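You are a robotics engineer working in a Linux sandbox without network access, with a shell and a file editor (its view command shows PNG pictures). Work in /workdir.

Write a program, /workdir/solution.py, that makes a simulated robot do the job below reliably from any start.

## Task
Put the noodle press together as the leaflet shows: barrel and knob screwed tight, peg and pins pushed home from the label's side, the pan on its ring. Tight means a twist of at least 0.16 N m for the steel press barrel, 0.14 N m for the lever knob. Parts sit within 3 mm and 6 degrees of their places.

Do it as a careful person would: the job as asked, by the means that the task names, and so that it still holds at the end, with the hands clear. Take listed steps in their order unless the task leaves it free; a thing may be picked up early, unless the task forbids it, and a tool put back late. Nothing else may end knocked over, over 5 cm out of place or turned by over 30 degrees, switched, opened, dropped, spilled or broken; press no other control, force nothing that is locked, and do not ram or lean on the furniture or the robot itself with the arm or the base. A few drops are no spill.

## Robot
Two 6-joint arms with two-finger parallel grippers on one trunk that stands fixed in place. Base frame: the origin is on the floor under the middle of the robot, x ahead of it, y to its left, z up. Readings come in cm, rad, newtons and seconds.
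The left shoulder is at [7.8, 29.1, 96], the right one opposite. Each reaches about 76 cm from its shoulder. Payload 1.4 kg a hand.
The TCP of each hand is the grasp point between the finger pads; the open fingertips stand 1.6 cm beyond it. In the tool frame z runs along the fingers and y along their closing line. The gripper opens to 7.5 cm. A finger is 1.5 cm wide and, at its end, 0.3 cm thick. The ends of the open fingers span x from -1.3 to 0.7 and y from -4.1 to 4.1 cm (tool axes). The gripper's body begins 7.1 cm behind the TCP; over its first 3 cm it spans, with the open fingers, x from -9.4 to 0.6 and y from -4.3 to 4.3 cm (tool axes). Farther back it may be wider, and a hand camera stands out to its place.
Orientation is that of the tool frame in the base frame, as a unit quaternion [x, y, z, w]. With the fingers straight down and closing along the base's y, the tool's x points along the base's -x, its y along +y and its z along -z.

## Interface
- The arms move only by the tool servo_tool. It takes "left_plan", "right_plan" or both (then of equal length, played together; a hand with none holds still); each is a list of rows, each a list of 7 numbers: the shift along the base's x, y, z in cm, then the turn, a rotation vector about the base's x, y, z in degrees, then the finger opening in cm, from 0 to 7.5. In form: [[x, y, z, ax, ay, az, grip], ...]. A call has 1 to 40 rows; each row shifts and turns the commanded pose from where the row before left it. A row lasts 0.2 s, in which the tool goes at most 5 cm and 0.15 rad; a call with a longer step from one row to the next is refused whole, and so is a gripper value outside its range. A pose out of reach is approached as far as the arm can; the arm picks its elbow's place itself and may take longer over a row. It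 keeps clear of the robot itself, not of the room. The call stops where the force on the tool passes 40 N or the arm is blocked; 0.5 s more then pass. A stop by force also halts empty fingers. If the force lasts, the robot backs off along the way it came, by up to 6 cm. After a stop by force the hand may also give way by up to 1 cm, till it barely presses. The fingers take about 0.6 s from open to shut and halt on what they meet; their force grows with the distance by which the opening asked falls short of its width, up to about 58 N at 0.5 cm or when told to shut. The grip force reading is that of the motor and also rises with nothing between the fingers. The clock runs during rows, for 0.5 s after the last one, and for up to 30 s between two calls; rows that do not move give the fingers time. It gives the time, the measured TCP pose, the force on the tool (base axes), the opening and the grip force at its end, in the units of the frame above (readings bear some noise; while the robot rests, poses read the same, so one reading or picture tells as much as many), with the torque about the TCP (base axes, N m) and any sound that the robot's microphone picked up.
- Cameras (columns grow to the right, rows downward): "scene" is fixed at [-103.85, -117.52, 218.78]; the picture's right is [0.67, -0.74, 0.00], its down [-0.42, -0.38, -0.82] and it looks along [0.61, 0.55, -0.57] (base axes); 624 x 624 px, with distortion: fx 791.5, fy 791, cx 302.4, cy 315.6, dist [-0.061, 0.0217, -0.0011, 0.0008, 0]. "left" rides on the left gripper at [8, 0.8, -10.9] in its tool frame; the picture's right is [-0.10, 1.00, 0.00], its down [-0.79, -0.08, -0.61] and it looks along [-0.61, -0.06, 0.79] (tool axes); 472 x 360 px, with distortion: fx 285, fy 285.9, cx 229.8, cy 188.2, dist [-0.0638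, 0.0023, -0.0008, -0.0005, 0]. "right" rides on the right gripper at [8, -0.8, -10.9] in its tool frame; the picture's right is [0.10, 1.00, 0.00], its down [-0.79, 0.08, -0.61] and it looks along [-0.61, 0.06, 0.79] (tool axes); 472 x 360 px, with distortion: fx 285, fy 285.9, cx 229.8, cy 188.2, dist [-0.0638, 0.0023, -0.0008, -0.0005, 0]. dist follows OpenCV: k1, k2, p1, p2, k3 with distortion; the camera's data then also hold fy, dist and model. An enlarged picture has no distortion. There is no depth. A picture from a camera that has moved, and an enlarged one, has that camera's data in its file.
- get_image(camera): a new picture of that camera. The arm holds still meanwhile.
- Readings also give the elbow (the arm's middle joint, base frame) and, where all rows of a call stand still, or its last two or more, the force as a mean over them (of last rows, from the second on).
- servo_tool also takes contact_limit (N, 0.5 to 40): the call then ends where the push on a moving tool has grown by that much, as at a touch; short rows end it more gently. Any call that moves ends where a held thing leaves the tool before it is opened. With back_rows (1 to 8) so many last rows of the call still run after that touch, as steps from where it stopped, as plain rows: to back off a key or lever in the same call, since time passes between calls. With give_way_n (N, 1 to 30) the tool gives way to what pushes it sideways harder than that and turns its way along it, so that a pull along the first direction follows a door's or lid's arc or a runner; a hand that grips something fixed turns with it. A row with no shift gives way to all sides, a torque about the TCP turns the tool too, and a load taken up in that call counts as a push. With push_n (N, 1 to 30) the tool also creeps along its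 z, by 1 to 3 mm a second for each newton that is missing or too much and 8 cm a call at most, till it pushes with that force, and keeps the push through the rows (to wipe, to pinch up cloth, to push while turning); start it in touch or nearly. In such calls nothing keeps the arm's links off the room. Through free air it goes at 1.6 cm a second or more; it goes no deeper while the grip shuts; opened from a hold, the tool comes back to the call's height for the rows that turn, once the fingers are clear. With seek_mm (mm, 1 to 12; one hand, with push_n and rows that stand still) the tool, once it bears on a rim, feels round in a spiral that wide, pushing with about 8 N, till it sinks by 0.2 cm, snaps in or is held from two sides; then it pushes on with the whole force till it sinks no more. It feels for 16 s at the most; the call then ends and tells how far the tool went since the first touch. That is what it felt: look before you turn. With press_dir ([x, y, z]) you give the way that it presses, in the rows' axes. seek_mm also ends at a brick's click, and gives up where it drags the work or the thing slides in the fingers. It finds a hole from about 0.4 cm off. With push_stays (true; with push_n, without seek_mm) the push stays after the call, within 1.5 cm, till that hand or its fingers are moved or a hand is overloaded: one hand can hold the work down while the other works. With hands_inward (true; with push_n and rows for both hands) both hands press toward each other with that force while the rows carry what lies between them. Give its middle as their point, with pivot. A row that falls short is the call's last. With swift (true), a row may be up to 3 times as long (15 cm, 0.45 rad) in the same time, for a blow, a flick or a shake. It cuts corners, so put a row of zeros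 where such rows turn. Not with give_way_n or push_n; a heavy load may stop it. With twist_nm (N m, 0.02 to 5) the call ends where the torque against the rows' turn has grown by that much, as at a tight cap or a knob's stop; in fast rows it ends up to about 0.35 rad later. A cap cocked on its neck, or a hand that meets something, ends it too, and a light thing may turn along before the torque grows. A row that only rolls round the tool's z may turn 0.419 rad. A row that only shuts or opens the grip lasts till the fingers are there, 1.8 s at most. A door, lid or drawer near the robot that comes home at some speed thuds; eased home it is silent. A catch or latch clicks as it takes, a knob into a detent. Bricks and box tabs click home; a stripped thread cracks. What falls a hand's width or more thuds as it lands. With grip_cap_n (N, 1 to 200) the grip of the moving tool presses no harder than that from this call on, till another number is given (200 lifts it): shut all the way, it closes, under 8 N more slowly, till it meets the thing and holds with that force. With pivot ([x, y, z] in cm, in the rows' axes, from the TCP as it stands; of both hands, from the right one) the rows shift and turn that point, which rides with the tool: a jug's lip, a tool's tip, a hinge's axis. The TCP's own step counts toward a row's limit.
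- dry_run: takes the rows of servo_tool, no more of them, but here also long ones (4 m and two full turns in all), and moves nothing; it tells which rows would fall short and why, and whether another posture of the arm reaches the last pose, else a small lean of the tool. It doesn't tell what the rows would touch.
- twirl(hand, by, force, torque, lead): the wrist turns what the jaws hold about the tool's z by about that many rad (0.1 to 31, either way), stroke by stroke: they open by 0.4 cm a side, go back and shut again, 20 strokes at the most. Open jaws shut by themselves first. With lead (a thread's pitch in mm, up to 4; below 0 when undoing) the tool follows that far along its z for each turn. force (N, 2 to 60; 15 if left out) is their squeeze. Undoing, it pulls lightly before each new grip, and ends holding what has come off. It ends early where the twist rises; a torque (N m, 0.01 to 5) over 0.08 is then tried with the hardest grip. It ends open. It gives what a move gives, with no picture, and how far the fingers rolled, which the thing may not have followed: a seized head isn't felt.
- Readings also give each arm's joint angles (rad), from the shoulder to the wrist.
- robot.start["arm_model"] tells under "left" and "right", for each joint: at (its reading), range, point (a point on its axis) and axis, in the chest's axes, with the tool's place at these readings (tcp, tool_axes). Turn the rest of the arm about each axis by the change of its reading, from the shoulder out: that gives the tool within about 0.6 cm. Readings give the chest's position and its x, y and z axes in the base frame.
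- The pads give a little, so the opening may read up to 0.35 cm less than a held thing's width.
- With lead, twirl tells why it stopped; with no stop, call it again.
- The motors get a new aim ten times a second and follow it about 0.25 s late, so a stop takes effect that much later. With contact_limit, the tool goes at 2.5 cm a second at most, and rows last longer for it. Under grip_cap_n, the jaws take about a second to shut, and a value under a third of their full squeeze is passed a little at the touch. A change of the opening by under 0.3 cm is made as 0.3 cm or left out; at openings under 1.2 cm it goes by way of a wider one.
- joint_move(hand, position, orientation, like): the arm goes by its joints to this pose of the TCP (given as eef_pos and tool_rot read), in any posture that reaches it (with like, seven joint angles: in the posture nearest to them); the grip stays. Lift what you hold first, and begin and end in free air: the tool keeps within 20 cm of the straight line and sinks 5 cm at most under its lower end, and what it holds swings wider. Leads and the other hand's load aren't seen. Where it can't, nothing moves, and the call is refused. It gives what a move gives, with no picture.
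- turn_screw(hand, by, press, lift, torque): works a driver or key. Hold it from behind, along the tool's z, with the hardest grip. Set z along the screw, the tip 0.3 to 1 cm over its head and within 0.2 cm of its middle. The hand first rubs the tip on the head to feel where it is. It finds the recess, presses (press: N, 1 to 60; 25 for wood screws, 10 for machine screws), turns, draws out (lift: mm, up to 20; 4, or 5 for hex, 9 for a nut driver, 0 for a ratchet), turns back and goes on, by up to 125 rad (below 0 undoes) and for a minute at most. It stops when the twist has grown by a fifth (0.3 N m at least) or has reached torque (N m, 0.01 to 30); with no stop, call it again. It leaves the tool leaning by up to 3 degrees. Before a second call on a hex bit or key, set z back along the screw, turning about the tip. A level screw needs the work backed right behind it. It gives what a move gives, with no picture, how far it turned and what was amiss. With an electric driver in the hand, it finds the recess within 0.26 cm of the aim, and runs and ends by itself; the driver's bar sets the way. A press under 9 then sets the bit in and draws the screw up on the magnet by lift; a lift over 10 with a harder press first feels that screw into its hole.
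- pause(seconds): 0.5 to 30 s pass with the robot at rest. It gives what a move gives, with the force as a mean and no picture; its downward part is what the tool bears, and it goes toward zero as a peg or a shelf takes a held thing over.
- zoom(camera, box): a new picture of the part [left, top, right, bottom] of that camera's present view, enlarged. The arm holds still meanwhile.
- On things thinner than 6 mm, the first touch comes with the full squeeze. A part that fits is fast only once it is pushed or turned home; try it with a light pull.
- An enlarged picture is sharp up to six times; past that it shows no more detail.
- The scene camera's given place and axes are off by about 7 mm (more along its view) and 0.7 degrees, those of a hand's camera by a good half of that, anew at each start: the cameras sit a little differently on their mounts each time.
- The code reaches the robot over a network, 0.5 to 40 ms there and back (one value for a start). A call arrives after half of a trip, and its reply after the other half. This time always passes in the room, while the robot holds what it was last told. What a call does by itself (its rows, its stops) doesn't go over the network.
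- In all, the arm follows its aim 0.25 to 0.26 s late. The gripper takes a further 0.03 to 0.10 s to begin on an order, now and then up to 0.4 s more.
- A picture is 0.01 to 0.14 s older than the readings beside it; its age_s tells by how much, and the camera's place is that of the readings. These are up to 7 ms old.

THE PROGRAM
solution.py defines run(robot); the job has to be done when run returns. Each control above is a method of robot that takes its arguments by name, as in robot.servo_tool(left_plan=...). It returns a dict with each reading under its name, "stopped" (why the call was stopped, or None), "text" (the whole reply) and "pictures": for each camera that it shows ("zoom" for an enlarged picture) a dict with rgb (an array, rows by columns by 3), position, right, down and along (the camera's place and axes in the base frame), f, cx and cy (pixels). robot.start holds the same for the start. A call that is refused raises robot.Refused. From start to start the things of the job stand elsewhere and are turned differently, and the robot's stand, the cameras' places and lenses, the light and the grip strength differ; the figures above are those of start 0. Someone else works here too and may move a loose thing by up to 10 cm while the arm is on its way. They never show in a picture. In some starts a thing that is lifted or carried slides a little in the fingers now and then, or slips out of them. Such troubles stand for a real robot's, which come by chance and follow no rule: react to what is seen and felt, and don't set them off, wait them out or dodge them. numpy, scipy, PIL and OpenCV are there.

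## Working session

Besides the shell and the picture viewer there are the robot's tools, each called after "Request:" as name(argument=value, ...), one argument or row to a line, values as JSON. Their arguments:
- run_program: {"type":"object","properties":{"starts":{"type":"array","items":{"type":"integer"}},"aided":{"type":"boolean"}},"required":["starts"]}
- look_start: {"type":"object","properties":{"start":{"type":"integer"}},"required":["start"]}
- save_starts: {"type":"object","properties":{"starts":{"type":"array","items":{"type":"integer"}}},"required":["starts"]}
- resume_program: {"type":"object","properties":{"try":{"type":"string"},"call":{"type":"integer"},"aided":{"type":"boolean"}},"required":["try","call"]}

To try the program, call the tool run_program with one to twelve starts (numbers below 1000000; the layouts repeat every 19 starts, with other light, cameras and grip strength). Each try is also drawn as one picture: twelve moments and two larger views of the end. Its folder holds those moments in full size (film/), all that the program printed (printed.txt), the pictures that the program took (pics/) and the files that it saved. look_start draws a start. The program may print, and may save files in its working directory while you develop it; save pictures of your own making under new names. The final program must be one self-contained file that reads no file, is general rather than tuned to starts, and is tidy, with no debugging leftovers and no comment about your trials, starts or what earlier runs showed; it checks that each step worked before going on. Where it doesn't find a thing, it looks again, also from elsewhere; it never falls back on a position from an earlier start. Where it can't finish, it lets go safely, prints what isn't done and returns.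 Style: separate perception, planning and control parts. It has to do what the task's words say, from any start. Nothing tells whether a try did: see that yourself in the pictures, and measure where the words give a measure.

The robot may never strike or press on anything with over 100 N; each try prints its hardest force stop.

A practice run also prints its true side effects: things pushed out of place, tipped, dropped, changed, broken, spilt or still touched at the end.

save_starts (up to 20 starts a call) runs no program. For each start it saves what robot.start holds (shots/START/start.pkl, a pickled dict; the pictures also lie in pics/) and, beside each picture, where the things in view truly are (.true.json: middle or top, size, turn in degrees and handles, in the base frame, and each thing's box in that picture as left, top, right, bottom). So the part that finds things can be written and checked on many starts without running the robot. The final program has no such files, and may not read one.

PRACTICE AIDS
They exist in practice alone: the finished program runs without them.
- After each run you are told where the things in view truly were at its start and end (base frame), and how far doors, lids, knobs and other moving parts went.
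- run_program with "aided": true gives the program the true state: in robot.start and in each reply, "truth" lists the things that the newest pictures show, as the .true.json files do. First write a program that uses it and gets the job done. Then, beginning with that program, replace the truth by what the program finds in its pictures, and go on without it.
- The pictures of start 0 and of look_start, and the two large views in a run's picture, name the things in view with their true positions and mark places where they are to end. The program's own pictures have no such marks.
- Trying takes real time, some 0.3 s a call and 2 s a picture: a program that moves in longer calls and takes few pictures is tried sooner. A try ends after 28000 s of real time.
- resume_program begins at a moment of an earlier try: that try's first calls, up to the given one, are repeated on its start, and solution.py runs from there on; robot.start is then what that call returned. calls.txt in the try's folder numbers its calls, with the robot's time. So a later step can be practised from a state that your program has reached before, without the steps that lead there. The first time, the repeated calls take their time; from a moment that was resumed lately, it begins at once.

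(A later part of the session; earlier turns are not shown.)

```bash
cd /workdir; ls; wc -l src/*
```

```text
dev
pics
runs
shots
solution.py
src
start0
   305 src/a_geometry.py
   128 src/b_kinematics.py
   435 src/c1_vision.py
   236 src/c2_finder.py
    81 src/d_room.py
   757 src/e_plan.py
   257 src/f_control.py
   819 src/g_job.py
  3018 total
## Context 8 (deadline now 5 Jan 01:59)
Run 027 (12 starts 38..56, ~1 h real, 12k tokens of output): only 54 (and maybe 42) finished. Failures: 2nd upright not going in (38,39,45), peg blocked (39), knob falls at regrip (40,51,56), knob >20 strokes (42,54), pan 'off seat' loops (42,54), far head refind (44), die refind (55), pins drop (54,56), pin near trunk (49), pin/stand (46).
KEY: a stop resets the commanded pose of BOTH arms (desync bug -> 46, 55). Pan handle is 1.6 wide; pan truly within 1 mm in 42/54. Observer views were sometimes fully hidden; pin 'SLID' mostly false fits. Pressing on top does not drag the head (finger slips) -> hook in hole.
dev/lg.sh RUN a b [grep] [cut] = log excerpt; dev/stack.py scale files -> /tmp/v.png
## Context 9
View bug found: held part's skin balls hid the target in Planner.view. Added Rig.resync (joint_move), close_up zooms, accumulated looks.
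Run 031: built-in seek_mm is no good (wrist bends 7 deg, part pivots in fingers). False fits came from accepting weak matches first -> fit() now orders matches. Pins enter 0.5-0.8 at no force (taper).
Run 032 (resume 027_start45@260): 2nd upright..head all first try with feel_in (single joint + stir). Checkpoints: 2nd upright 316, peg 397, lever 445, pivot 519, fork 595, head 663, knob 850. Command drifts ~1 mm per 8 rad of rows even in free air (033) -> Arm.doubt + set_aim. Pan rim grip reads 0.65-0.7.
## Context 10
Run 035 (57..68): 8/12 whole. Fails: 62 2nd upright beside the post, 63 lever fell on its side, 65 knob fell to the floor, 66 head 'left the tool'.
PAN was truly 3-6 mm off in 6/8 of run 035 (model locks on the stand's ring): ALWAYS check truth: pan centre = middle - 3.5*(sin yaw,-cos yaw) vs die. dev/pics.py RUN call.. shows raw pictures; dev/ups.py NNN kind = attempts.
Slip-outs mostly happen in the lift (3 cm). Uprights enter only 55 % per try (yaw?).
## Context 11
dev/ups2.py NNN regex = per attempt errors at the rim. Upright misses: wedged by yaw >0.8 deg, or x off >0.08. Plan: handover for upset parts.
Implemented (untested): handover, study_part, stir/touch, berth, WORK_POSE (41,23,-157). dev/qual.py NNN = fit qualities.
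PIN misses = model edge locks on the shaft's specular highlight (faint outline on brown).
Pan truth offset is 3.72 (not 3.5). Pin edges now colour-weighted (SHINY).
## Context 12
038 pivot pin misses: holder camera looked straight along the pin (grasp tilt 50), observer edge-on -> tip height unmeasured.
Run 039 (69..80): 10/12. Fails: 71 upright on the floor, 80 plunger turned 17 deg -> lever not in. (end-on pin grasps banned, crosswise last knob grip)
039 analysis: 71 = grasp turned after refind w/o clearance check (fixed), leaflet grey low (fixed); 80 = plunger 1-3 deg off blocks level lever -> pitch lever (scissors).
```

```bash
cd /workdir; cat src/g_job.py
```

```text
# ======================================================================================
# The job
# ======================================================================================

WEIGHTS = {"die": 2.2, "barrel": 2.2, "pan": 1.5, "upright": 0.6, "lever": 0.6, "plunger": 0.5}
TIGHT = 0.38
GRIPPED = ("peg", "pin", "plunger")
PLAY = {"upright": spread6(0.03, (0.6, 0.6, 0.5)), "plunger": spread6(0.04, (0.3, 0.3, 2.5)),
        "lever": spread6((0.15, 0.06, 0.04), (0.5, 0.2, 0.4))}
SEATED_SPREAD = {"peg": spread6((0.05, 0.8, 0.05), 0.5), "pin": spread6((0.08, 0.8, 0.08), 0.8),
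                 "pan": spread6((0.3, 0.3, 0.02), (0.1, 0.1, 3))}


def say(*words):
    print(*words)


class Job:
    def __init__(self, robot):
        self.rig, self.room = Rig(robot), Room()
        self.arms = self.rig.arms
        self.planner = Planner(self.room, self.arms)
        self.done, self.sights, self.focus, self.fast = [], [], None, False

    # ---- moving about

    def go(self, arm, q):
        other = self.rig.other(arm)
        if not arm.held and arm.width > arm.grip + 1:
            self.rig.set_grip(arm, arm.grip)
        try:
            corners = self.planner.path(arm, q, other.joints())
        except Stuck:
            if np.abs(other.joints() - PARKED).max() < 0.1:
                raise
            self.park(other)
            corners = self.planner.path(arm, q, other.joints())
        self.rig.travel(arm, corners)

    def park(self, arm):
        if np.abs(arm.joints() - PARKED).max() > 0.1:
            self.rig.travel(arm, self.planner.path(arm, PARKED, self.rig.other(arm).joints()))

    def rise(self, arm):
        """Bring the hand above all that may stand on the bench, by the way that it has most room on."""
        tool, lid = arm.tool(), Space(arm, [(UNSEEN, np.eye(4), 0.0)], None, arm.width)
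        if lid.gaps(arm.joints()) > 1.0:
            return
        known = self.planner.space(arm, arm.width, other=self.rig.other(arm).joints(), load=True, unseen=False)
        q = arm.joints() + self.planner.random.normal(size=(3000, 6)) * (0.15, 0.4, 0.4, 0.5, 0.3, 0.3)
        q = q[known.room(q) > 0.1]
        q = q[np.minimum(lid.gaps(q), known.gaps(q)) > 1.5]
        costs = norm((arm.calibration.forward(q) - tool)[:, :2, 3]) + 4 * norm(q - arm.joints())
        for goal in q[np.argsort(costs)[:40]]:
            gaps = known.gaps(straight(arm.joints(), goal))
            if gaps.min() > min(gaps[0] - 0.1, FREE):
                return self.rig.travel(arm, [arm.joints(), goal])
        self.rig.travel(arm, find_path(known, arm.joints(), q[costs.argmin()] if len(q) else PARKED))

    def begin_way(self, arm, way):
        """Go to the first pose of a way, with the other arm clear of all of it."""
        other, q = self.rig.other(arm), arm.calibration.inverse(way)
        if np.isnan(q).any():
            raise Stuck("out of the %s arm's reach" % arm.hand)
        space = self.planner.space(arm, 7.5, self.room.bodies, other.joints(), load=True)
        if space.gaps(q, bench=False).min() < 2.0:
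            self.park(other)
        self.go(arm, q[0])

    # ---- looking

    def survey(self, count, area=REACH_AREA):
        """Pictures of an area of the bench, taken from above all that may stand on it."""
        pictures = []
        for arm in self.arms.values():
            points = area[SIDE[arm.hand] * (area[:, 1] - 14) > -10 - 20 * (len(area) < 500)]
            if len(points) and not arm.held:
                self.park(self.rig.other(arm))
                arm.grip = 0.0
                for q in self.planner.survey(arm, at_height(points[::len(points) // 250 + 1], BENCH), count):
                    self.go(arm, q)
                    pictures.append(self.rig.picture(arm.hand))
        return pictures

    def study_stand(self, pose, count=6):
        """Pictures of the stand from many postures of each arm."""
        pictures = []
        for arm in list(self.arms.values())[::-1]:
            self.park(self.rig.other(arm))
            shun = []
            for along in np.resize([-5.0, 0.0, 5.0], count):
                self.go(arm, self.planner.view(arm, apply(pose, [(along, 0, 10)]), (22, 45), shun[-2:], lowest=25, roam=True))
                pictures.append(self.rig.picture(arm.hand))
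                shun.append(pictures[-1].pose()[:3, 2])
        return pictures

    def study_part(self, body):
        """Pictures and close-ups of a part from up to three sides, to tell how it lies."""
        arm = min(self.arms.values(), key=lambda a: norm(arm_base(a.hand) - body.middle()) + 100 * bool(a.held))
        pictures, near = [], 14 + body.shape.radius
        with contextlib.suppress(Stuck):
            while len(pictures) < 6:
                shun = [p.pose()[:3, 2] for p in pictures[::2]]
                self.go(arm, self.planner.view(arm, body.middle()[None], (near, near + 22), shun, [body], lowest=30))
                pictures.append(self.rig.picture(arm.hand))
                pictures.append(self.rig.close_up(pictures[-1], body.middle(), 12 + 2 * body.shape.radius))
        return pictures

    def take_stock(self):
        """Calibrate the arms on the stand, then find the bench and all things on it."""
        room = self.room
        for _ in range(3):
            overview = self.survey(9)
            guesses = rough_stands(overview)
            if not guesses:
                continue
            closer = self.study_stand(guesses[0])
            stand, agreement = calibrate(closer, rough_stands(closer) + guesses)
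            say("calibrated", agreement)
            if agreement.min() > 0.4 and agreement.mean() > 0.58:
                break
        else:
            raise Stuck("the stand can't be made out")
        if any(m.count > 100 and m.quality < 0.3 for m in adjust(closer + overview, [stand])):
            say("survey anew")
            overview = self.survey(9)
        pictures = closer + overview
        room.stand, room.bodies = stand, [stand]
        room.map_bench(Finder(pictures, [stand]).bench())
        room.seek(pictures, upset=False)
        adjust(pictures, room.bodies)

    def search(self):
        """Look for missing things: first around their last places, then all over the bench."""
        room = self.room
        for count in (3, 4, 9, 9):
            if not room.missing or room.stand is None:
                return
            say("search", room.missing, count)
            for arm in self.arms.values():
                self.rise(arm)
            area = REACH_AREA
            if room.last_seen and count < 9:
                area = area[norm(area[:, None] - np.array(room.last_seen)[:, :2]).min(1) < 5 * count]
            pictures = self.survey(count, area)
            room.check(pictures)
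            for body in room.seek(pictures, upset=True):
                if body.kind not in FIXTURES:
                    closer = self.study_part(body)
                    room.lose(body)
                    room.seek(closer + pictures, upset=True)
            say("found", [(b.kind, place_of(b.pose()), b.pose()[2, 2].round(2)) for b in room.bodies[-2:]])
        if "stand" in room.missing:
            raise Stuck("can't find the stand")
        say("GIVEN UP", room.missing)
        room.missing, room.last_seen = [], []

    def refind(self, body, pictures, spread=0.6, angle=4.0):
        """Fit a thing on the bench anew; tells how far it was off, in cm."""
        before, fits = body.pose(), []
        for widen in (1, 2.5, 4):
            stand_on_bench(body, before, on_top(spread * widen, angle * widen, lean=0.5))
            quality, count = fit(pictures, [body], self.room.bodies)[body]
            say("refind", body.kind, round(quality, 2), count, body.error.value[[0, 1, 2, 5]])
            fits.append((quality * (count > 25) - 0.025 * (widen - 1), body.pose()))
            if fits[-1][0] > 0.6:
                break
        quality, pose = max(fits, key=lambda f: f[0])
        is_there = quality > 0.5 - 0.03 * self.planner.unrest
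        stand_on_bench(body, pose if is_there else before, on_top(spread, angle))
        if not is_there:
            self.room.lose(body)
        self.room.check(pictures)
        if self.room.missing:
            raise Stuck("the %s is not where it was" % self.room.missing[0])
        return norm(apply(body.pose(), body.shape.skin) - apply(before, body.shape.skin)).max()

    # ---- taking and putting down

    def close_on(self, transfer):
        """From before a thing, go in and shut the fingers on it."""
        arm, body = transfer.arm, transfer.body
        tool, before = body.pose() @ transfer.grasp, arm.grip
        self.rig.glide(arm, backed(tool, 2.5))
        self.rig.glide(arm, tool, pace=0.8)
        self.rig.settle(arm, tool, within=0.16, angle=2.0, along=0.13, tries=3)
        self.rig.set_grip(arm, 0.0)
        say("grip", body.kind, arm.hand, arm.width, pose_error(arm.tool(), tool))
        if not max(transfer.width - 0.55, 0.3 * transfer.width) < arm.width < transfer.width + 0.3:
            self.rig.set_grip(arm, before)
            self.rig.glide(arm, backed(tool, 5.0))
            raise Stuck("missed the " + body.kind)

    def grip(self, transfer):
        arm, body = transfer.arm, transfer.body
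        arm.grip, needed = opening(transfer.width), min(self.planner.clearance(transfer) - 0.3, 0.4)
        self.begin_way(arm, bench_ways(body.pose() @ transfer.grasp)[:3])
        if self.refind(body, [self.rig.picture(arm.hand)]) > 1.5 or not self.planner.clearance(transfer) > needed:
            raise Stuck("the %s has moved" % body.kind)
        self.close_on(transfer)

    def take_up(self, transfer):
        arm, body = transfer.arm, transfer.body
        off = untwist(inv(arm.tool()) @ body.pose() @ transfer.grasp) * ALONG_PADS
        body.put(twist(off), HELD_SPREAD, inv(transfer.grasp), arm)
        arm.held, arm.weight, arm.held_width = body, WEIGHTS.get(body.kind, 0.2), transfer.width

    def pick(self, transfer):
        self.grip(transfer)
        self.take_up(transfer)
        self.rig.glide(transfer.arm, moved(transfer.arm.tool(), 3.5 * Z), pace=0.9)

    def check_hold(self, arm, pictures):
        """See how the part sits in the fingers; tells how far it has slid, in cm."""
        body = arm.held
        before = body.local()
        quality = fit_held(pictures, body, self.room.bodies)
        slid = norm(apply(body.local(), body.shape.skin) - apply(before, body.shape.skin)).max()
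        say("hold" if slid < 0.7 else "SLID", body.kind, quality, slid, untwist(body.local() @ inv(before)), "down", -arm.tool()[2, :3])
        return slid

    def let_go(self, arm, room=2.2, back=5.5):
        self.rig.relax(arm)
        arm.held = None
        self.rig.set_grip(arm, min(arm.width + room, 7.5))
        self.rig.glide(arm, backed(arm.tool(), back))

    def put_down(self, arm, spot):
        body = arm.held
        self.begin_way(arm, bench_ways(spot @ inv(body.local()))[::-1])
        self.check_hold(arm, [self.rig.picture(arm.hand)])
        tool, foot = spot @ inv(body.local()), apply(body.local(), np.zeros(3))
        self.rig.glide(arm, moved(tool, 0.6 * Z))
        self.rig.settle(arm, moved(tool, 0.6 * Z), foot, within=0.4, angle=0.8, along=0.2, tries=3)
        self.rig.glide(arm, moved(arm.tool(), (tool[2, 3] - arm.tool()[2, 3] - 0.25) * Z), pace=0.3, free=False)
        stand_on_bench(body, moved(spot, np.r_[(arm.tool() - tool)[:2, 3], 0]), on_top(0.3, 3))
        self.let_go(arm)
        self.refind(body, [self.rig.picture(arm.hand)])

    def put_away(self, arm):
        body = arm.held
        for rest in rest_poses(body.kind):
            transfer = self.planner.relay(body, rest, self.next_step(body), place_of(self.room.stand.pose())[None])
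            if transfer:
                return self.put_down(arm, transfer.spot)
        raise Stuck("no place for the " + body.kind)

    def hand_over(self, give, take):
        """Right an upset part by passing it from one hand to the other."""
        giver, taker, body = give.arm, take.arm, give.body
        self.pick(give)
        self.park(taker)
        self.go(giver, giver.calibration.inverse(give.spot @ give.grasp))
        self.check_hold(giver, [self.rig.picture(giver.hand)])
        taker.grip = opening(take.width)
        self.go(taker, taker.calibration.inverse(backed(body.pose() @ take.grasp, 5.5)))
        if self.check_hold(giver, [self.rig.picture(hand) for hand in HANDS]) < 1.2:
            self.close_on(take)
            self.take_up(take)
            self.let_go(giver, 1.2)
        holder = body.carrier
        self.park(self.rig.other(holder))
        self.put_away(holder)

    def next_step(self, body):
        return next(s for s in STEPS if s.kind == body.kind and s.name not in self.room.seated)

    def pull_nearer(self, body, arm, way, touch):
        arm.grip = 0.0
        self.begin_way(arm, way)
        before = body.middle()
        if self.refind(body, [self.rig.picture(arm.hand)]) > 1.5:
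            raise Stuck("the %s has moved" % body.kind)
        way = moved(way, body.middle() - before)
        pull = (way[3] - way[1])[:3, 3]
        self.rig.glide(arm, moved(way[1], 0.6 * Z), pace=0.8)
        self.rig.settle(arm, moved(way[1], 0.6 * Z), touch, within=0.25, angle=3.0, along=0.3, tries=3)
        for tool, force in ((way[1], -3.5 * Z), (way[3], -3.5 * Z + 1.5 * unit(pull))):
            self.rig.press({arm: (self.rig.line(arm, [moved(tool, -0.2 * Z)], 0.6), arm.wrench(force, touch))})
            say("pull", body.kind, arm.hand, pose_error(tool, arm.tool(), touch)[:3], arm.force)
        stand_on_bench(body, moved(body.pose(), pull), on_top(1.0, 10))
        self.rig.relax(arm)
        self.rig.glide(arm, moved(arm.tool(), 4 * Z))
        self.refind(body, [self.rig.picture(arm.hand)], 1.0, 10)

    def relay(self, body, keep_out, waiting=()):
        """Put a part elsewhere on the bench, upright if it can be; else move one that hems it in, or pull it nearer."""
        rests = rest_poses(body.kind)[:1] + halfway_poses(body.kind, body.pose())
        for leeway in (0.0, 0.35, 0.7):
            for rest in rests:
                transfer = self.planner.relay(body, rest, self.next_step(body), keep_out, waiting, leeway)
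                if transfer:
                    say("relay", body.kind, transfer.arm.hand, place_of(transfer.spot), transfer.cost, leeway)
                    self.pick(transfer)
                    return self.put_down(transfer.arm, transfer.spot)
                transfers = rest is rests[0] and body.is_upset() and self.planner.handover(body, leeway)
                if transfers:
                    say("handover", body.kind, transfers[0].arm.hand, transfers[0].spot[:3, 3], [t.grasp[:3, 2:].T.ravel() for t in transfers])
                    return self.hand_over(*transfers)
            if leeway == 0.35:
                blockers = [b for b in self.planner.blockers(body) if b not in waiting]
                if blockers:
< truncated lines 305-548 >
...     self.go(other, other.calibration.inverse(moved(tool, 4.0 * inward)))
        self.rig.glide(other, moved(tool, 1.5 * inward), pace=0.8)
        other.stance.slack.spread = spread6(0.3, 0.4)
        seen = fit([self.rig.picture(other.hand)], [stand, *self.room.seated.values()], self.room.bodies, [other.stance.slack], fixed=True)
        say("backer", [(round(q, 2), n) for q, n in seen.values()], other.stance.slack.value, (inv(stand.pose()) @ tool)[:3, :3].T.ravel())
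        tool = tool @ inv(twist(other.stance.slack.value))
        self.rig.glide(other, moved(tool, 0.3 * inward), pace=0.5)
        self.rig.settle(other, moved(tool, 0.2 * inward), touch, within=0.25, angle=2.0, axis=inward, along=0.15, tries=3)
        return tool, touch

    def drive(self, arm, step):
        """Push a peg or pin in while the other hand pushes back; tells whether it is seen to be home."""
        (*_, goal), tip = self.way(arm, step)
        other, inward, short = self.rig.other(arm), self.inward(step), self.shortfall(arm, step)
        tool, touch = self.back_up(arm, step)
        force, balance, sliding = 0.0, 0.0, 0.0
        try:
            for _ in range(60):
                before, target = short, moved(goal, -max(short - 0.5, -0.3) * inward)
                self.rig.press({arm: (self.rig.line(arm, [target], 0.3), arm.wrench(force * inward, tip)),
                                other: (other.joints()[None], other.wrench(-max(force + balance, 0) * inward, touch))})
                miss = pose_error(arm.tool(), goal, tip)[:3]
                yielded = pose_error(tool, other.tool(), touch)[:3] @ inward
                short = miss @ inward + max(yielded, 0) * (force > 3)
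                say("drive", force, balance, "at", in_stand(self, -miss), in_stand(self, pose_error(goal, arm.tool())[3:]) / DEG, "F", in_stand(self, arm.force),
                    "back", in_stand(self, pose_error(tool, other.tool(), touch)[:3]), "F", in_stand(self, other.force))
                balance = np.clip(balance + 4 * (yielded - np.clip(yielded, -0.35, 0.15)) * (force > 0), -3, 5)
                stalled = before - short < 0.2
                if stalled and force >= (max(sliding + 6, 12) if short < 0.25 else 28):
                    break
                if norm(np.cross(miss, inward)) > 0.8 or yielded > 1.2:
                    break
                force, sliding = force + 2.0 * stalled, force if short > 0.5 else sliding
        finally:
            self.rig.relax(arm, other)
            self.rig.glide(other, moved(other.tool(), 4.0 * inward), free=False)
        self.look_anew(arm, step, step.seat[:3, 3] - 0.3 * step.inward)
        return self.shortfall(arm, step) < 0.17

    def is_caught(self, arm):
        """Whether the held part withstands a light shove to either side."""
        places, along = [], self.room.stand.pose()[:3, 0]
        self.rig.relax(arm)
        for target in [moved(arm.tool(), d * along) for d in (0.9, -0.9, 0.0)]:
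            self.rig.glide(arm, target, pace=0.5, free=False)
            places.append(arm.tool()[:3, 3] @ along)
        say("caught?", places[0] - places[1])
        return places[0] - places[1] < 0.9

    def screw(self, arm, step):
        """Turn the part on stroke by stroke till it withstands the tightening torque; tells whether the thread took.

        The torque swings the lever through its play, so the last grip closes across the press and draws it back."""
        body, goal, stand = arm.held, self.way(arm, step)[0][-1], self.room.stand.pose()
        seat, grasp, down = goal @ body.local(), inv(body.local()), np.r_[-3 * Z, 0, 0, 0]
        self.park(self.rig.other(arm))
        back, on = self.planner.roll_range(arm, goal, arm.held_width + 1.6, [body])
        crosswise = max(np.linspace(back, max(on - 0.5, back), 20),
                        key=lambda angle: abs((seat @ turn(Z, -angle) @ grasp)[:3, 1] @ stand[:3, 1]))
        say("range", back, on, crosswise)

        def rolled():
            return wrap(yaw_of(goal) - yaw_of(arm.tool()) - (back + on) / 2) + (back + on) / 2

        def arc(start, end, pace, height):
            angles = np.linspace(start, end, int(abs(end - start) / pace) + 2)
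            return arm.calibration.inverse(np.array([moved(seat @ turn(Z, -a) @ grasp, height * Z) for a in angles]))

        def stroke(angles, **stops):
            """Turn on through some angles; tells whether the torque has come."""
            height = max((arm.tool() - goal)[2, 3], 0)
            for start, end in zip(angles, angles[1:]):
                self.rig.press({arm: (arc(start, end, 0.05, height)[1:], down)}, **stops)
                say('stroke at', pose_error(goal, arm.tool())[:3], 'roll %.3f' % rolled(), 'F', arm.force, 'T', arm.torque, 'w', arm.width)
                if norm((arm.tool() - goal)[:2, 3]) > 1.0:
                    raise Stuck("the fingers walk off")
                if arm.torque[2] > TIGHT:
                    return True
            return False

        def resists():
            """Turn on as far as the wrist goes; where the robot stops for torque, try again slowly."""
            for _ in range(8):
                if rolled() > on - 0.15 or stroke(rolled() + 0.04 * np.arange(4)):
                    break
                if arm.torque[2] < 0.6 * TIGHT:
                    with contextlib.suppress(Halted):
                        stroke(np.linspace(rolled(), on, 2 + int((on - rolled()) / 1.9)), twist_nm=0.2)
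            return arm.torque[2] > TIGHT or rolled() < on - 0.15

        def regrip(angle):
            self.rig.relax(arm)
            self.rig.set_grip(arm, arm.held_width + 1.6)
            self.rig.follow({arm: arc(rolled(), angle, 0.12, 0.3)}, free=False)
            self.rig.set_aim(arm, arm.aim)
            self.rig.set_grip(arm, 0.0)
            if not arm.holds():
                raise Stuck("the %s has left the fingers" % body.kind)

        arm.weight = 0.0
        for count in range(int(60 / max(on - back, 1.0))):
            tightens = resists()
            if not count and not ((arm.tool() - goal)[2, 3] > (-0.3 if self.fast else 0.15) and self.is_caught(arm)):
                return False
            self.fast = True
            if tightens:
                regrip(crosswise)
                if stroke(rolled() + 0.035 * np.arange(8)):
                    self.rig.relax(arm)
                    centred = moved(seat @ turn(Z, -rolled()) @ grasp, -stand[:3, :3] @ self.guidance(step))
                    say("to centre", in_stand(self, pose_error(centred, arm.tool())[:3]))
                    self.rig.settle(arm, centred, within=0.08, angle=3.0, along=1.0, spin=20.0, tries=5)
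                    say("centred", in_stand(self, pose_error(centred, arm.tool())[:3]), arm.torque)
                    return True
            regrip(back)
        raise Stuck("the %s does not tighten" % body.kind)

    def look_anew(self, arm, step, point=None):
        """After a touch, measure the held part afresh and from a new side."""
        self.watch(arm, step, point)
        self.sights = []
        self.look(arm, self.rig.other(arm))
        if point is None and self.check_hold(arm, self.sights) > 1.2:
            raise Stuck("the %s has shifted in the fingers" % step.kind)
        self.measure(arm, step, arm.held, HELD_SPREAD)

    def enter(self, arm, step):
        """Take the held part through one stage of its way, with new aims as long as it stays on the rim."""
        finish = self.screw if step.kind in SCREWED else self.drive if step.kind in DRIVEN else self.push_in
        for attempt in range(8):
            inward = self.inward(step)
            if not self.fast:
                self.aim(arm, step, np.cross(inward, self.planner.random.normal(size=3)) * 0.015 * attempt)
            passed = self.fast or self.feel_in(arm, step)
            home = passed and finish(arm, step)
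            say("inserted", step.name, passed, home, "short by", self.shortfall(arm, step))
            self.fast = passed and step.kind in GRIPPED and self.shortfall(arm, step) < step.depth - 1.2
            if home or self.fast and attempt > 1 and self.shortfall(arm, step) < 1.2:
                return
            if not self.fast:
                self.rig.relax(arm)
                out = step.depth + step.hover + 0.2 - self.shortfall(arm, step)
                self.rig.glide(arm, moved(arm.tool(), -out * inward), pace=0.4, free=False)
                if step.kind in SCREWED:
                    self.line_up(arm, step)
                else:
                    self.look_anew(arm, step)
        raise Stuck("the %s does not go in" % step.name)

    def set_on(self, arm, step):
        """Lower a part that only rests on its place, with a look at each height; one that is down is just slid."""
        is_down = norm(pose_error(arm.tool(), self.way(arm, step)[0][-1])[:3]) < 1.5
        for height in (0.0,) if is_down else (0.7, 0.2, 0.0):
            (*_, goal), tip = self.way(arm, step)
            self.rig.glide(arm, moved(goal, height * Z), pace=0.6, free=height > 0)
            self.rig.settle(arm, moved(goal, height * Z), tip, within=0.06 + 0.2 * height, angle=1.3, along=0.2)
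            say("set on", height, in_stand(self, pose_error(goal, arm.tool(), tip)[:3]))
            if height:
                self.look(arm, self.rig.other(arm))
                self.measure(arm, step, arm.held, 0.5 * HELD_SPREAD)

    def insert(self, arm, step):
        """Take the held part to its seat and let go. On trouble, draw it out again unless it is fast."""
        try:
            if len(step.stages) > 1 and self.shortfall(arm, step.stages[0]) > 0.3:
                self.enter(arm, step.stages[0])
                self.watch(arm, step)
            (self.set_on if step.kind == "pan" else self.enter)(arm, step)
        except (Stuck, self.rig.robot.Refused):
            self.rig.relax(*self.arms.values())
            if arm.held is None:
                raise
            if arm.holds() and not self.fast and (step.kind not in GRIPPED or self.shortfall(arm, step) > step.depth - 1.5):
                self.rig.glide(arm, *self.room.stand.pose() @ step.route[1::-1] @ inv(arm.held.local()), free=False)
            else:
                self.release(arm, step)
            raise
        self.release(arm, step)

    def release(self, arm, step):
        short = np.clip(self.shortfall(arm, step), 0, step.depth) * (step.kind not in SCREWED)
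        arm.held.put(moved(step.seat, -short * step.inward), spread6(0.3, 3), carrier=self.room.stand)
        self.room.seated[step.name] = arm.held
        self.let_go(arm, step.opening, 4.0)

    def inspect(self, arm, step):
        """Look at a part in the press, if need be from several sides; gives how far it is off its seat, in cm."""
        body, looks, self.sights = self.room.seated[step.name], [], []
        believed = body.local()
        for attempt in range(3):
            if attempt or step.kind in SCREWED + DRIVEN + ("pan",):
                self.watch(arm, step, apply(believed, np.zeros(3) if step.kind in DRIVEN else body.shape.middle))
            body.put(believed, SEATED_SPREAD.get(step.kind, spread6(0.3, 3)), carrier=self.room.stand)
            self.look(*[self.rig.other(arm)] if attempt else self.arms.values())
            quality = self.measure(arm, step, body, body.error.spread * (1 + (attempt and not looks)))
            turned = untwist(inv(step.seat) @ body.local())[3:] * (1, step.kind not in DRIVEN, step.kind not in SCREWED)
            middle = apply(body.local(), step.middle) - apply(step.seat, step.middle)
            say("inspect", step.name, quality, middle, turned / DEG)
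            if quality > 0.35:
                looks.append((max(norm(middle), norm(turned) / (18 * DEG)), body.local()))
                if looks[-1][0] < step.tolerance or len(looks) == 2:
                    break
        if not looks:
            del self.room.seated[step.name]
            self.room.lose(body)
            raise Stuck("the %s is not in the press" % step.name)
        off, pose = min(looks, key=lambda look: look[0])
        body.put(pose, spread6(0.1, 1), carrier=self.room.stand)
        return off

    def retake(self, step):
        """Grip a part again that is in the press."""
        body = self.room.seated[step.name]
        transfer = self.planner.mending(body, step)
        arm = transfer.arm
        arm.grip = transfer.width + step.opening
        self.begin_way(arm, backed(body.pose() @ transfer.grasp, 4.0)[None])
        self.watch(arm, step, apply(body.local(), body.shape.middle))
        self.inspect(arm, step)
        self.close_on(transfer)
        self.take_up(transfer)
        del self.room.seated[step.name]
        return arm

    def install(self, step):
        """One try at a step; a part that is left off its seat is taken again on the next."""
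        mending = step.name in self.room.seated
        if mending:
            arm = self.retake(step)
        else:
            arm = next((a for a in self.arms.values() if a.held), None)
            if arm and (arm.held.kind != step.kind or self.planner.unrest % 1.5 == 1):
                arm = self.put_away(arm)
            arm = arm or self.fetch(step)
            self.line_up(arm, step)
        self.fast = mending and (step.kind in GRIPPED and self.shortfall(arm, step) < step.depth - 0.7 or step.kind in SCREWED)
        self.insert(arm, step)
        if self.inspect(arm, step) > step.tolerance + 0.1 * mending * self.planner.unrest:
            raise Stuck("the %s is off its seat" % step.name)
        self.room.seated[step.name].put(step.seat, PLAY.get(step.kind, spread6(0.04, 0.3)), carrier=self.room.stand)
        self.done.append(step)

    # ---- the whole job

    def recover(self):
        """Press on nothing any more, and notice what has left the fingers."""
        self.rig.relax(*self.arms.values())
        for arm in self.arms.values():
            if arm.held and not arm.holds():
                self.room.lose(arm.held)
                arm.held = None

    def persist(self, action, *arguments, tries=10):
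        """Try something again and again, less choosy each time, and find what has gone missing in between."""
        for attempt in range(tries):
            self.planner.unrest = 0.5 * attempt
            try:
                if attempt:
                    self.recover()
                self.search()
                return action(*arguments)
            except (Stuck, self.rig.robot.Refused) as trouble:
                say("TROUBLE", trouble)
                if attempt == tries - 1:
                    raise

    def stand_back(self):
        """Put down what is still held, and take both hands away from the work."""
        for arm in self.arms.values():
            for action in (lambda: arm.held and self.put_away(arm), lambda: self.park(arm)):
                with contextlib.suppress(Stuck, self.rig.robot.Refused):
                    self.persist(action, tries=3)
```

```bash
cd /workdir; sed -n 300,552p src/g_job.py
```

```text
                    say("handover", body.kind, transfers[0].arm.hand, transfers[0].spot[:3, 3], [t.grasp[:3, 2:].T.ravel() for t in transfers])
                    return self.hand_over(*transfers)
            if leeway == 0.35:
                blockers = [b for b in self.planner.blockers(body) if b not in waiting]
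                if blockers:
                    return self.relay(blockers[0], keep_out, (*waiting, body))
                slide = self.planner.slide(body)
                if slide:
                    return self.pull_nearer(body, *slide)
        raise Stuck("no way to take the " + body.kind)

    # ---- moving the stand

    def drag(self, transfer, places):
        """Slide the stand by its post, stretch by stretch, with a look after each."""
        arm, stand = transfer.arm, self.room.stand
        self.grip(transfer)
        grasp = inv(stand.pose()) @ arm.tool()
        for stretch in np.array_split(places[1:], len(places) // 7 + 1) + [places[-1:]]:
            try:
                path = self.rig.line(arm, bench_poses(stretch) @ grasp, pace=1.5)
                tools = arm.calibration.forward(np.vstack([arm.joints(), path]))
                self.rig.press({arm: (path, sliding_wrenches(tools @ inv(grasp), tools[:, :3, 3])[1:])})
            except Stuck:
                break
            finally:
                stand_on_bench(stand, on_bench(*place_of(arm.tool() @ inv(grasp))), on_top(0.7, 4, lean=1.0))
            quality, _ = fit([self.rig.picture(arm.hand)], [stand], self.room.bodies)[stand]
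            say("drag lag", pose_error(arm.tool(), tools[-1]), arm.width, quality, stand.error.value)
            place = place_of(stand.pose())
            stand_on_bench(stand, on_bench(*place), on_top(0.7, 4))
            grasp = inv(stand.pose()) @ arm.tool()
            if (quality < 0.35 or norm((place - stretch[-1])[:2]) + 15 * abs(wrap(place[2] - stretch[-1][2])) > 4
                    or norm(grasp[:3, 3] - transfer.grasp[:3, 3]) > 0.9 or arm.width > transfer.width + 0.35):
                break
        self.let_go(arm)
        self.refind(stand, [self.rig.picture(arm.hand)])

    def place_stand(self):
        for _ in range(20):
            if self.planner.stand_is_placed():
                return
            places, blocking = self.planner.stand_route()
            blocking = blocking or self.planner.shadowed()
            say("route", places[0], len(places), [b.kind for b in blocking])
            if blocking:
                self.relay(blocking[0], places)
            else:
                self.drag(*self.planner.strokes(places, first_only=True)[0])

    # ---- putting a part into the press

    def fetch(self, step):
        """Take up a step's part in a grasp that serves at the press, from a better place if need be."""
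        self.place_stand()
        for leeway in (0.0, 0.0, 0.5, 0.5, 0.5):
            bodies = [b for b in self.room.loose() if b.kind == step.kind]
            if not bodies:
                self.room.missing.append(step.kind)
                raise Stuck("can't find the " + step.kind)
            transfers = [t for t in (self.planner.direct(b, step, leeway) for b in bodies) if t]
            if transfers:
                transfer = min(transfers, key=lambda t: t.cost)
                say("fetch", step.name, transfer.arm.hand, transfer.cost, transfer.grasp[:3, 2], "eye", round(np.arccos(-unit(apply(transfer.grasp, EYE))[1]) / DEG))
                self.pick(transfer)
                return transfer.arm
            self.relay(bodies[self.planner.random.integers(len(bodies))], place_of(self.room.stand.pose())[None])
        raise Stuck("no grasp of the %s reaches the press" % step.kind)

    def inward(self, step):
        return self.room.stand.pose()[:3, :3] @ step.inward

    def guidance(self, step):
        """How far the parts that guide a step stand off their places, where its part meets them."""
        tip = apply(step.way[1], step.tip)
        guides = [self.room.seated[name] for name in step.guides]
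        offset = sum((apply(b.pivot @ twist(b.error.value) @ inv(b.pivot), tip) - tip for b in guides), np.zeros(3))
        return offset / max(len(guides), 1)

    def way(self, arm, step):
        """The tool's poses on its part's way into the press, and the part's tip on the tool."""
        held = arm.held.local()
        return self.room.stand.pose() @ moved(step.way, self.guidance(step)) @ inv(held), apply(held, step.tip)

    def shortfall(self, arm, step):
        way, tip = self.way(arm, step)
        return pose_error(arm.tool(), way[-1], tip)[:3] @ self.inward(step)

    def watch(self, arm, step, point=None):
        """Bring the other hand's camera to where it sees the part meet the press, or a point of the press, from a new side."""
        other, inward = self.rig.other(arm), self.inward(step)
        way = self.way(arm, step)[0] if arm.held else np.array([arm.tool()] * 2)
        self.focus = apply(self.room.stand.pose(), apply(step.way[1], step.tip) if point is None else point)
        points = self.focus - np.outer([-0.2, 1.5, 4.0] if arm.held and step.kind in DRIVEN else [-0.1, 0.7, 1.7], inward)
        eyes = [(way[1] @ arm.camera)[:3, 3]] + [p.pose()[:3, 3] for p in self.sights if p.camera == other.hand][:1]
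        other.grip = 0.0
        self.go(other, self.planner.view(other, points, (16, 40), [unit(self.focus - eye) for eye in eyes] + [0.6 * inward],
                                         [self.room.seated.get(step.name)], arm.calibration.inverse(way),
                                         lowest=30 if step.kind == "pin" else 12))

    def look(self, *arms):
        """Add a picture and a close-up from each of these hands to the sights that still hold."""
        wide = [self.rig.picture(arm.hand) for arm in arms]
        earlier = [p for p in self.sights if not any(p.stance is arm.stance for arm in arms)]
        self.sights = wide + [self.rig.close_up(p, self.focus) for p in wide] + earlier[-4:]

    def measure(self, arm, step, body, spread):
        """Fit the press, the parts that guide a step, and its own part to the sights, all as one arm reads its pose."""
        stand, slacks = self.room.stand, [p.stance.slack for p in self.sights if p.camera != arm.hand]
        for slack in slacks:
            slack.spread = spread6(0.25, 0.4)
        stand_on_bench(stand, on_bench(*place_of(stand.pose())), spread6((0.4, 0.4, 0.2), (0.3, 0.3, 1.5)))
        body.loosen(spread)
        guides = [self.room.seated[name] for name in step.guides]
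        found = fit_jointly(self.sights, [stand, *guides, body], self.room.bodies, slacks)
        say("measure", [(round(q, 2), n) for q, n in found.values()], "stand", stand.error.value, "part", body.error.value,
            "slack", slacks[0].value, "guides", self.guidance(step))
        if found[stand][0] < 0.4:
            self.room.lose(stand)
            raise Stuck("the stand is not where it was")
        return found[body][0]

    def line_up(self, arm, step):
        """Bring the held part to wait before its place, in that of its like turns which suits the arm best."""
        stand, body, other = self.room.stand, arm.held, self.rig.other(arm)
        for _ in range(3):
            costs = self.planner.seat_costs(arm, step, body, inv(body.local())[None], np.array([arm.held_width]),
                                            stand.pose(), leeway=0.7 if step.kind in DRIVEN else 0.5)[0]
            say("line up", step.name, costs.min())
            if np.isinf(costs.min()):
                break
            body.rest = body.rest @ inv(SYMMETRY[step.kind][costs.argmin()])
            self.begin_way(arm, stand.pose() @ step.route @ inv(body.local()))
            self.sights = []
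            self.watch(arm, step.stages[0])
            self.look(arm, other)
            slid = self.check_hold(arm, self.sights)
            if step.kind in SCREWED and body.local()[2, 2] > -np.cos(6 * DEG):
                break
            if slid < 1.2:
                self.measure(arm, step.stages[0], body, HELD_SPREAD)
                return
        self.put_away(arm)
        raise Stuck("the %s sits badly in the fingers" % body.kind)

    def approach(self, arm, step, aside=np.zeros(3)):
        """One joint alone moves the tip along a sure line, as friction locks the others.

        Gives the pose to hover at, that joint's step for each cm inward, and the line's direction."""
        way, tip = self.way(arm, step)
        q = arm.calibration.inverse(moved(way[1], aside + (step.hover + 0.1) * self.inward(step)))
        if np.isnan(q).any():
            raise Stuck("out of the %s arm's reach" % arm.hand)
        slopes = jacobian(arm.hand, q, tip)[:3, :3].T
        joint = np.abs(unit(slopes) @ self.inward(step)).argmax()
        lead = np.eye(6)[joint] / (slopes[joint] @ self.inward(step))
        return arm.calibration.forward(q - (step.hover + 0.1) * lead), lead, unit(slopes[joint])

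    def aim(self, arm, step, aside):
        """Bring the held part to hover right before its place, till a new look changes little."""
        for looks in range(5):
            if looks:
                self.look(arm, self.rig.other(arm))
                self.measure(arm, step, arm.held, 0.5 * HELD_SPREAD)
            (target, _, line), tip = self.approach(arm, step, aside), self.way(arm, step)[1]
            miss = pose_error(arm.tool(), target, tip)
            if norm(pose_error(arm.tool(), target)[:3]) > 0.7:
                self.rig.glide(arm, target, pace=0.6)
            self.rig.settle(arm, target, tip, 0.3, 1.3, axis=line, along=0.5, spin=step.spin, tries=3)
            left = self.rig.settle(arm, target, tip, step.aim, 2.0, axis=line, along=0.3, spin=step.spin, tries=12)
            if looks and left < 2 and norm(np.cross(miss[:3], line)) < 0.2 and norm(miss[3:]) < 3 * DEG:
                break
        miss = pose_error(arm.tool(), target, tip)
        say("miss", in_stand(self, miss[:3] - line * (miss[:3] @ line)), in_stand(self, miss[3:]) / DEG, "line", in_stand(self, line), looks, left)

    def off_line(self, arm, step):
        """The shift that would bring the part's tip onto the line of its way."""
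        (way, tip), inward = self.way(arm, step), self.inward(step)
        miss = pose_error(arm.tool(), way[2], tip)[:3]
        return miss - inward * (miss @ inward)

    def touch(self, arm, step, wanted):
        """Advance the part till it is no more than wanted short of its seat, or stays on the rim."""
        lead, short, lag = self.approach(arm, step)[1], self.shortfall(arm, step), 0.0
        first = max(short - step.depth - 0.25, 0.1)
        self.rig.follow({arm: arm.joints() + np.outer([0.5, 1.0], first * lead)}, free=False)
        for _ in range(12):
            before, short = short, self.shortfall(arm, step)
            lag = (lag + 0.2 - (before - short)) * (before - short < 0.15)
            say("feel", round(step.depth - short, 2), round(lag, 2), in_stand(self, pose_error(self.way(arm, step)[0][-1], arm.tool(), self.way(arm, step)[1])[:3]))
            if short < wanted or lag > (0.3 if short < step.depth + 0.2 else 0.7):
                break
            self.rig.nudge(arm, 0.2 * lead)

    def stir(self, arm, step, push):
        """Wiggle the part's tip on the rim, and lean it toward its line and, with a push (N), inward."""
        inward, tip, off = self.inward(step), self.way(arm, step)[1], self.off_line(arm, step)
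        across, wrenches = np.cross(inward, self.room.stand.pose()[:3, 0]), []
        for i in range(20):
            side = 1.2 * turn(inward, 0.7 * i)[:3, :3] @ across + off / max(norm(off), 0.15)
            wiggle = arm.wrench(side, tip) + np.r_[0, 0, 0, 0.33 * np.sin(1.1 * i) * inward] * (step.kind not in DRIVEN)
            wrenches.append(min((19 - i) / 3, 1) * wiggle + arm.wrench(push * inward, tip))
        self.rig.press({arm: (np.tile(arm.joints(), (20, 1)), np.array(wrenches))})
        say("stirred", round(step.depth - self.shortfall(arm, step), 2), in_stand(self, pose_error(self.way(arm, step)[0][-1], arm.tool(), tip)[:3]))

    def feel_in(self, arm, step):
        """Bring the part's tip to the rim and, with a stir if need be, past it; tells whether it has passed."""
        wanted = max(step.depth - 0.45, 0.1)
        self.touch(arm, step, wanted)
        if step.kind in SCREWED:
            return norm(self.off_line(arm, step)) < 0.5
        for push, reach in ((0.7, 0.35),) if step.kind in DRIVEN or not step.firm else ((0.7, 0.35), (4.0, 0.13)):
            if self.shortfall(arm, step) > wanted and norm(self.off_line(arm, step)) < reach:
                self.stir(arm, step, push)
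        if step.kind not in DRIVEN:
            return self.shortfall(arm, step) < max(wanted, 0.35) and norm(self.off_line(arm, step)) < 0.6
        self.sights = []
        self.look(arm, self.rig.other(arm))
        self.measure(arm, step, arm.held, 0.3 * HELD_SPREAD)
        say("seen", round(step.depth - self.shortfall(arm, step), 2), in_stand(self, -self.off_line(arm, step)))
        return self.shortfall(arm, step) < step.depth - 0.25 and norm(self.off_line(arm, step)) < 0.25

    def push_in(self, arm, step):
        """Advance a part that has passed the rim with as much force as it takes; tells whether it is home."""
        (*_, goal), tip = self.way(arm, step)
        inward, force, sliding, short = self.inward(step), 0.0, 0.0, self.shortfall(arm, step)
        berth = self.room.stand.pose()[:3, :3] @ step.berth
        for _ in range(24):
            before, aim = short, max(short - 1.2, -0.25)
            target = moved(goal, berth * (aim > 0.3) - aim * inward)
            self.rig.press({arm: (self.rig.line(arm, [target], 0.4), arm.wrench(force * inward, tip))})
            short = self.shortfall(arm, step)
            say("push", round(force, 1), "at", in_stand(self, pose_error(goal, arm.tool(), tip)[:3]), in_stand(self, pose_error(goal, arm.tool())[3:]) / DEG, "F", in_stand(self, arm.force))
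            sliding = force if before - short > 0.3 else sliding
            most = sliding + step.firm if short < 0.2 else 24.0 if short < step.depth - 0.7 else 10.0
            if before - short < 0.1 and force >= most or short < (-0.45 if step.firm else 0.3):
                break
            force = np.clip(force + min(5 * (short - aim - 0.15), 4) + 4 * (short < 0.2), 0, max(most, force))
        if berth.any() and short < 0.3:
            self.rig.press({arm: (arm.joints()[None], arm.wrench(-2.0 * unit(berth), tip))})
            say("snug", in_stand(self, pose_error(goal, arm.tool(), tip)[:3]))
        return short < 0.35 and (short > -0.45 or not step.firm)

    def back_up(self, arm, step):
        """Bring the other hand's fingertips to the far face of the press; gives its pose and their point."""
        other, stand, inward = self.rig.other(arm), self.room.stand, self.inward(step)
        tool, touch = self.planner.backing(other, step, arm.calibration.inverse(self.way(arm, step)[0][1:]))
        other.grip = BACKINGS[step.name][1]
        self.go(other, other.calibration.inverse(moved(tool, 4.0 * inward)))
        self.rig.glide(other, moved(tool, 1.5 * inward), pace=0.8)
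        other.stance.slack.spread = spread6(0.3, 0.4)
        seen = fit([self.rig.picture(other.hand)], [stand, *self.room.seated.values()], self.room.bodies, [other.stance.slack], fixed=True)
        say("backer", [(round(q, 2), n) for q, n in seen.values()], other.stance.slack.value, (inv(stand.pose()) @ tool)[:3, :3].T.ravel())
```

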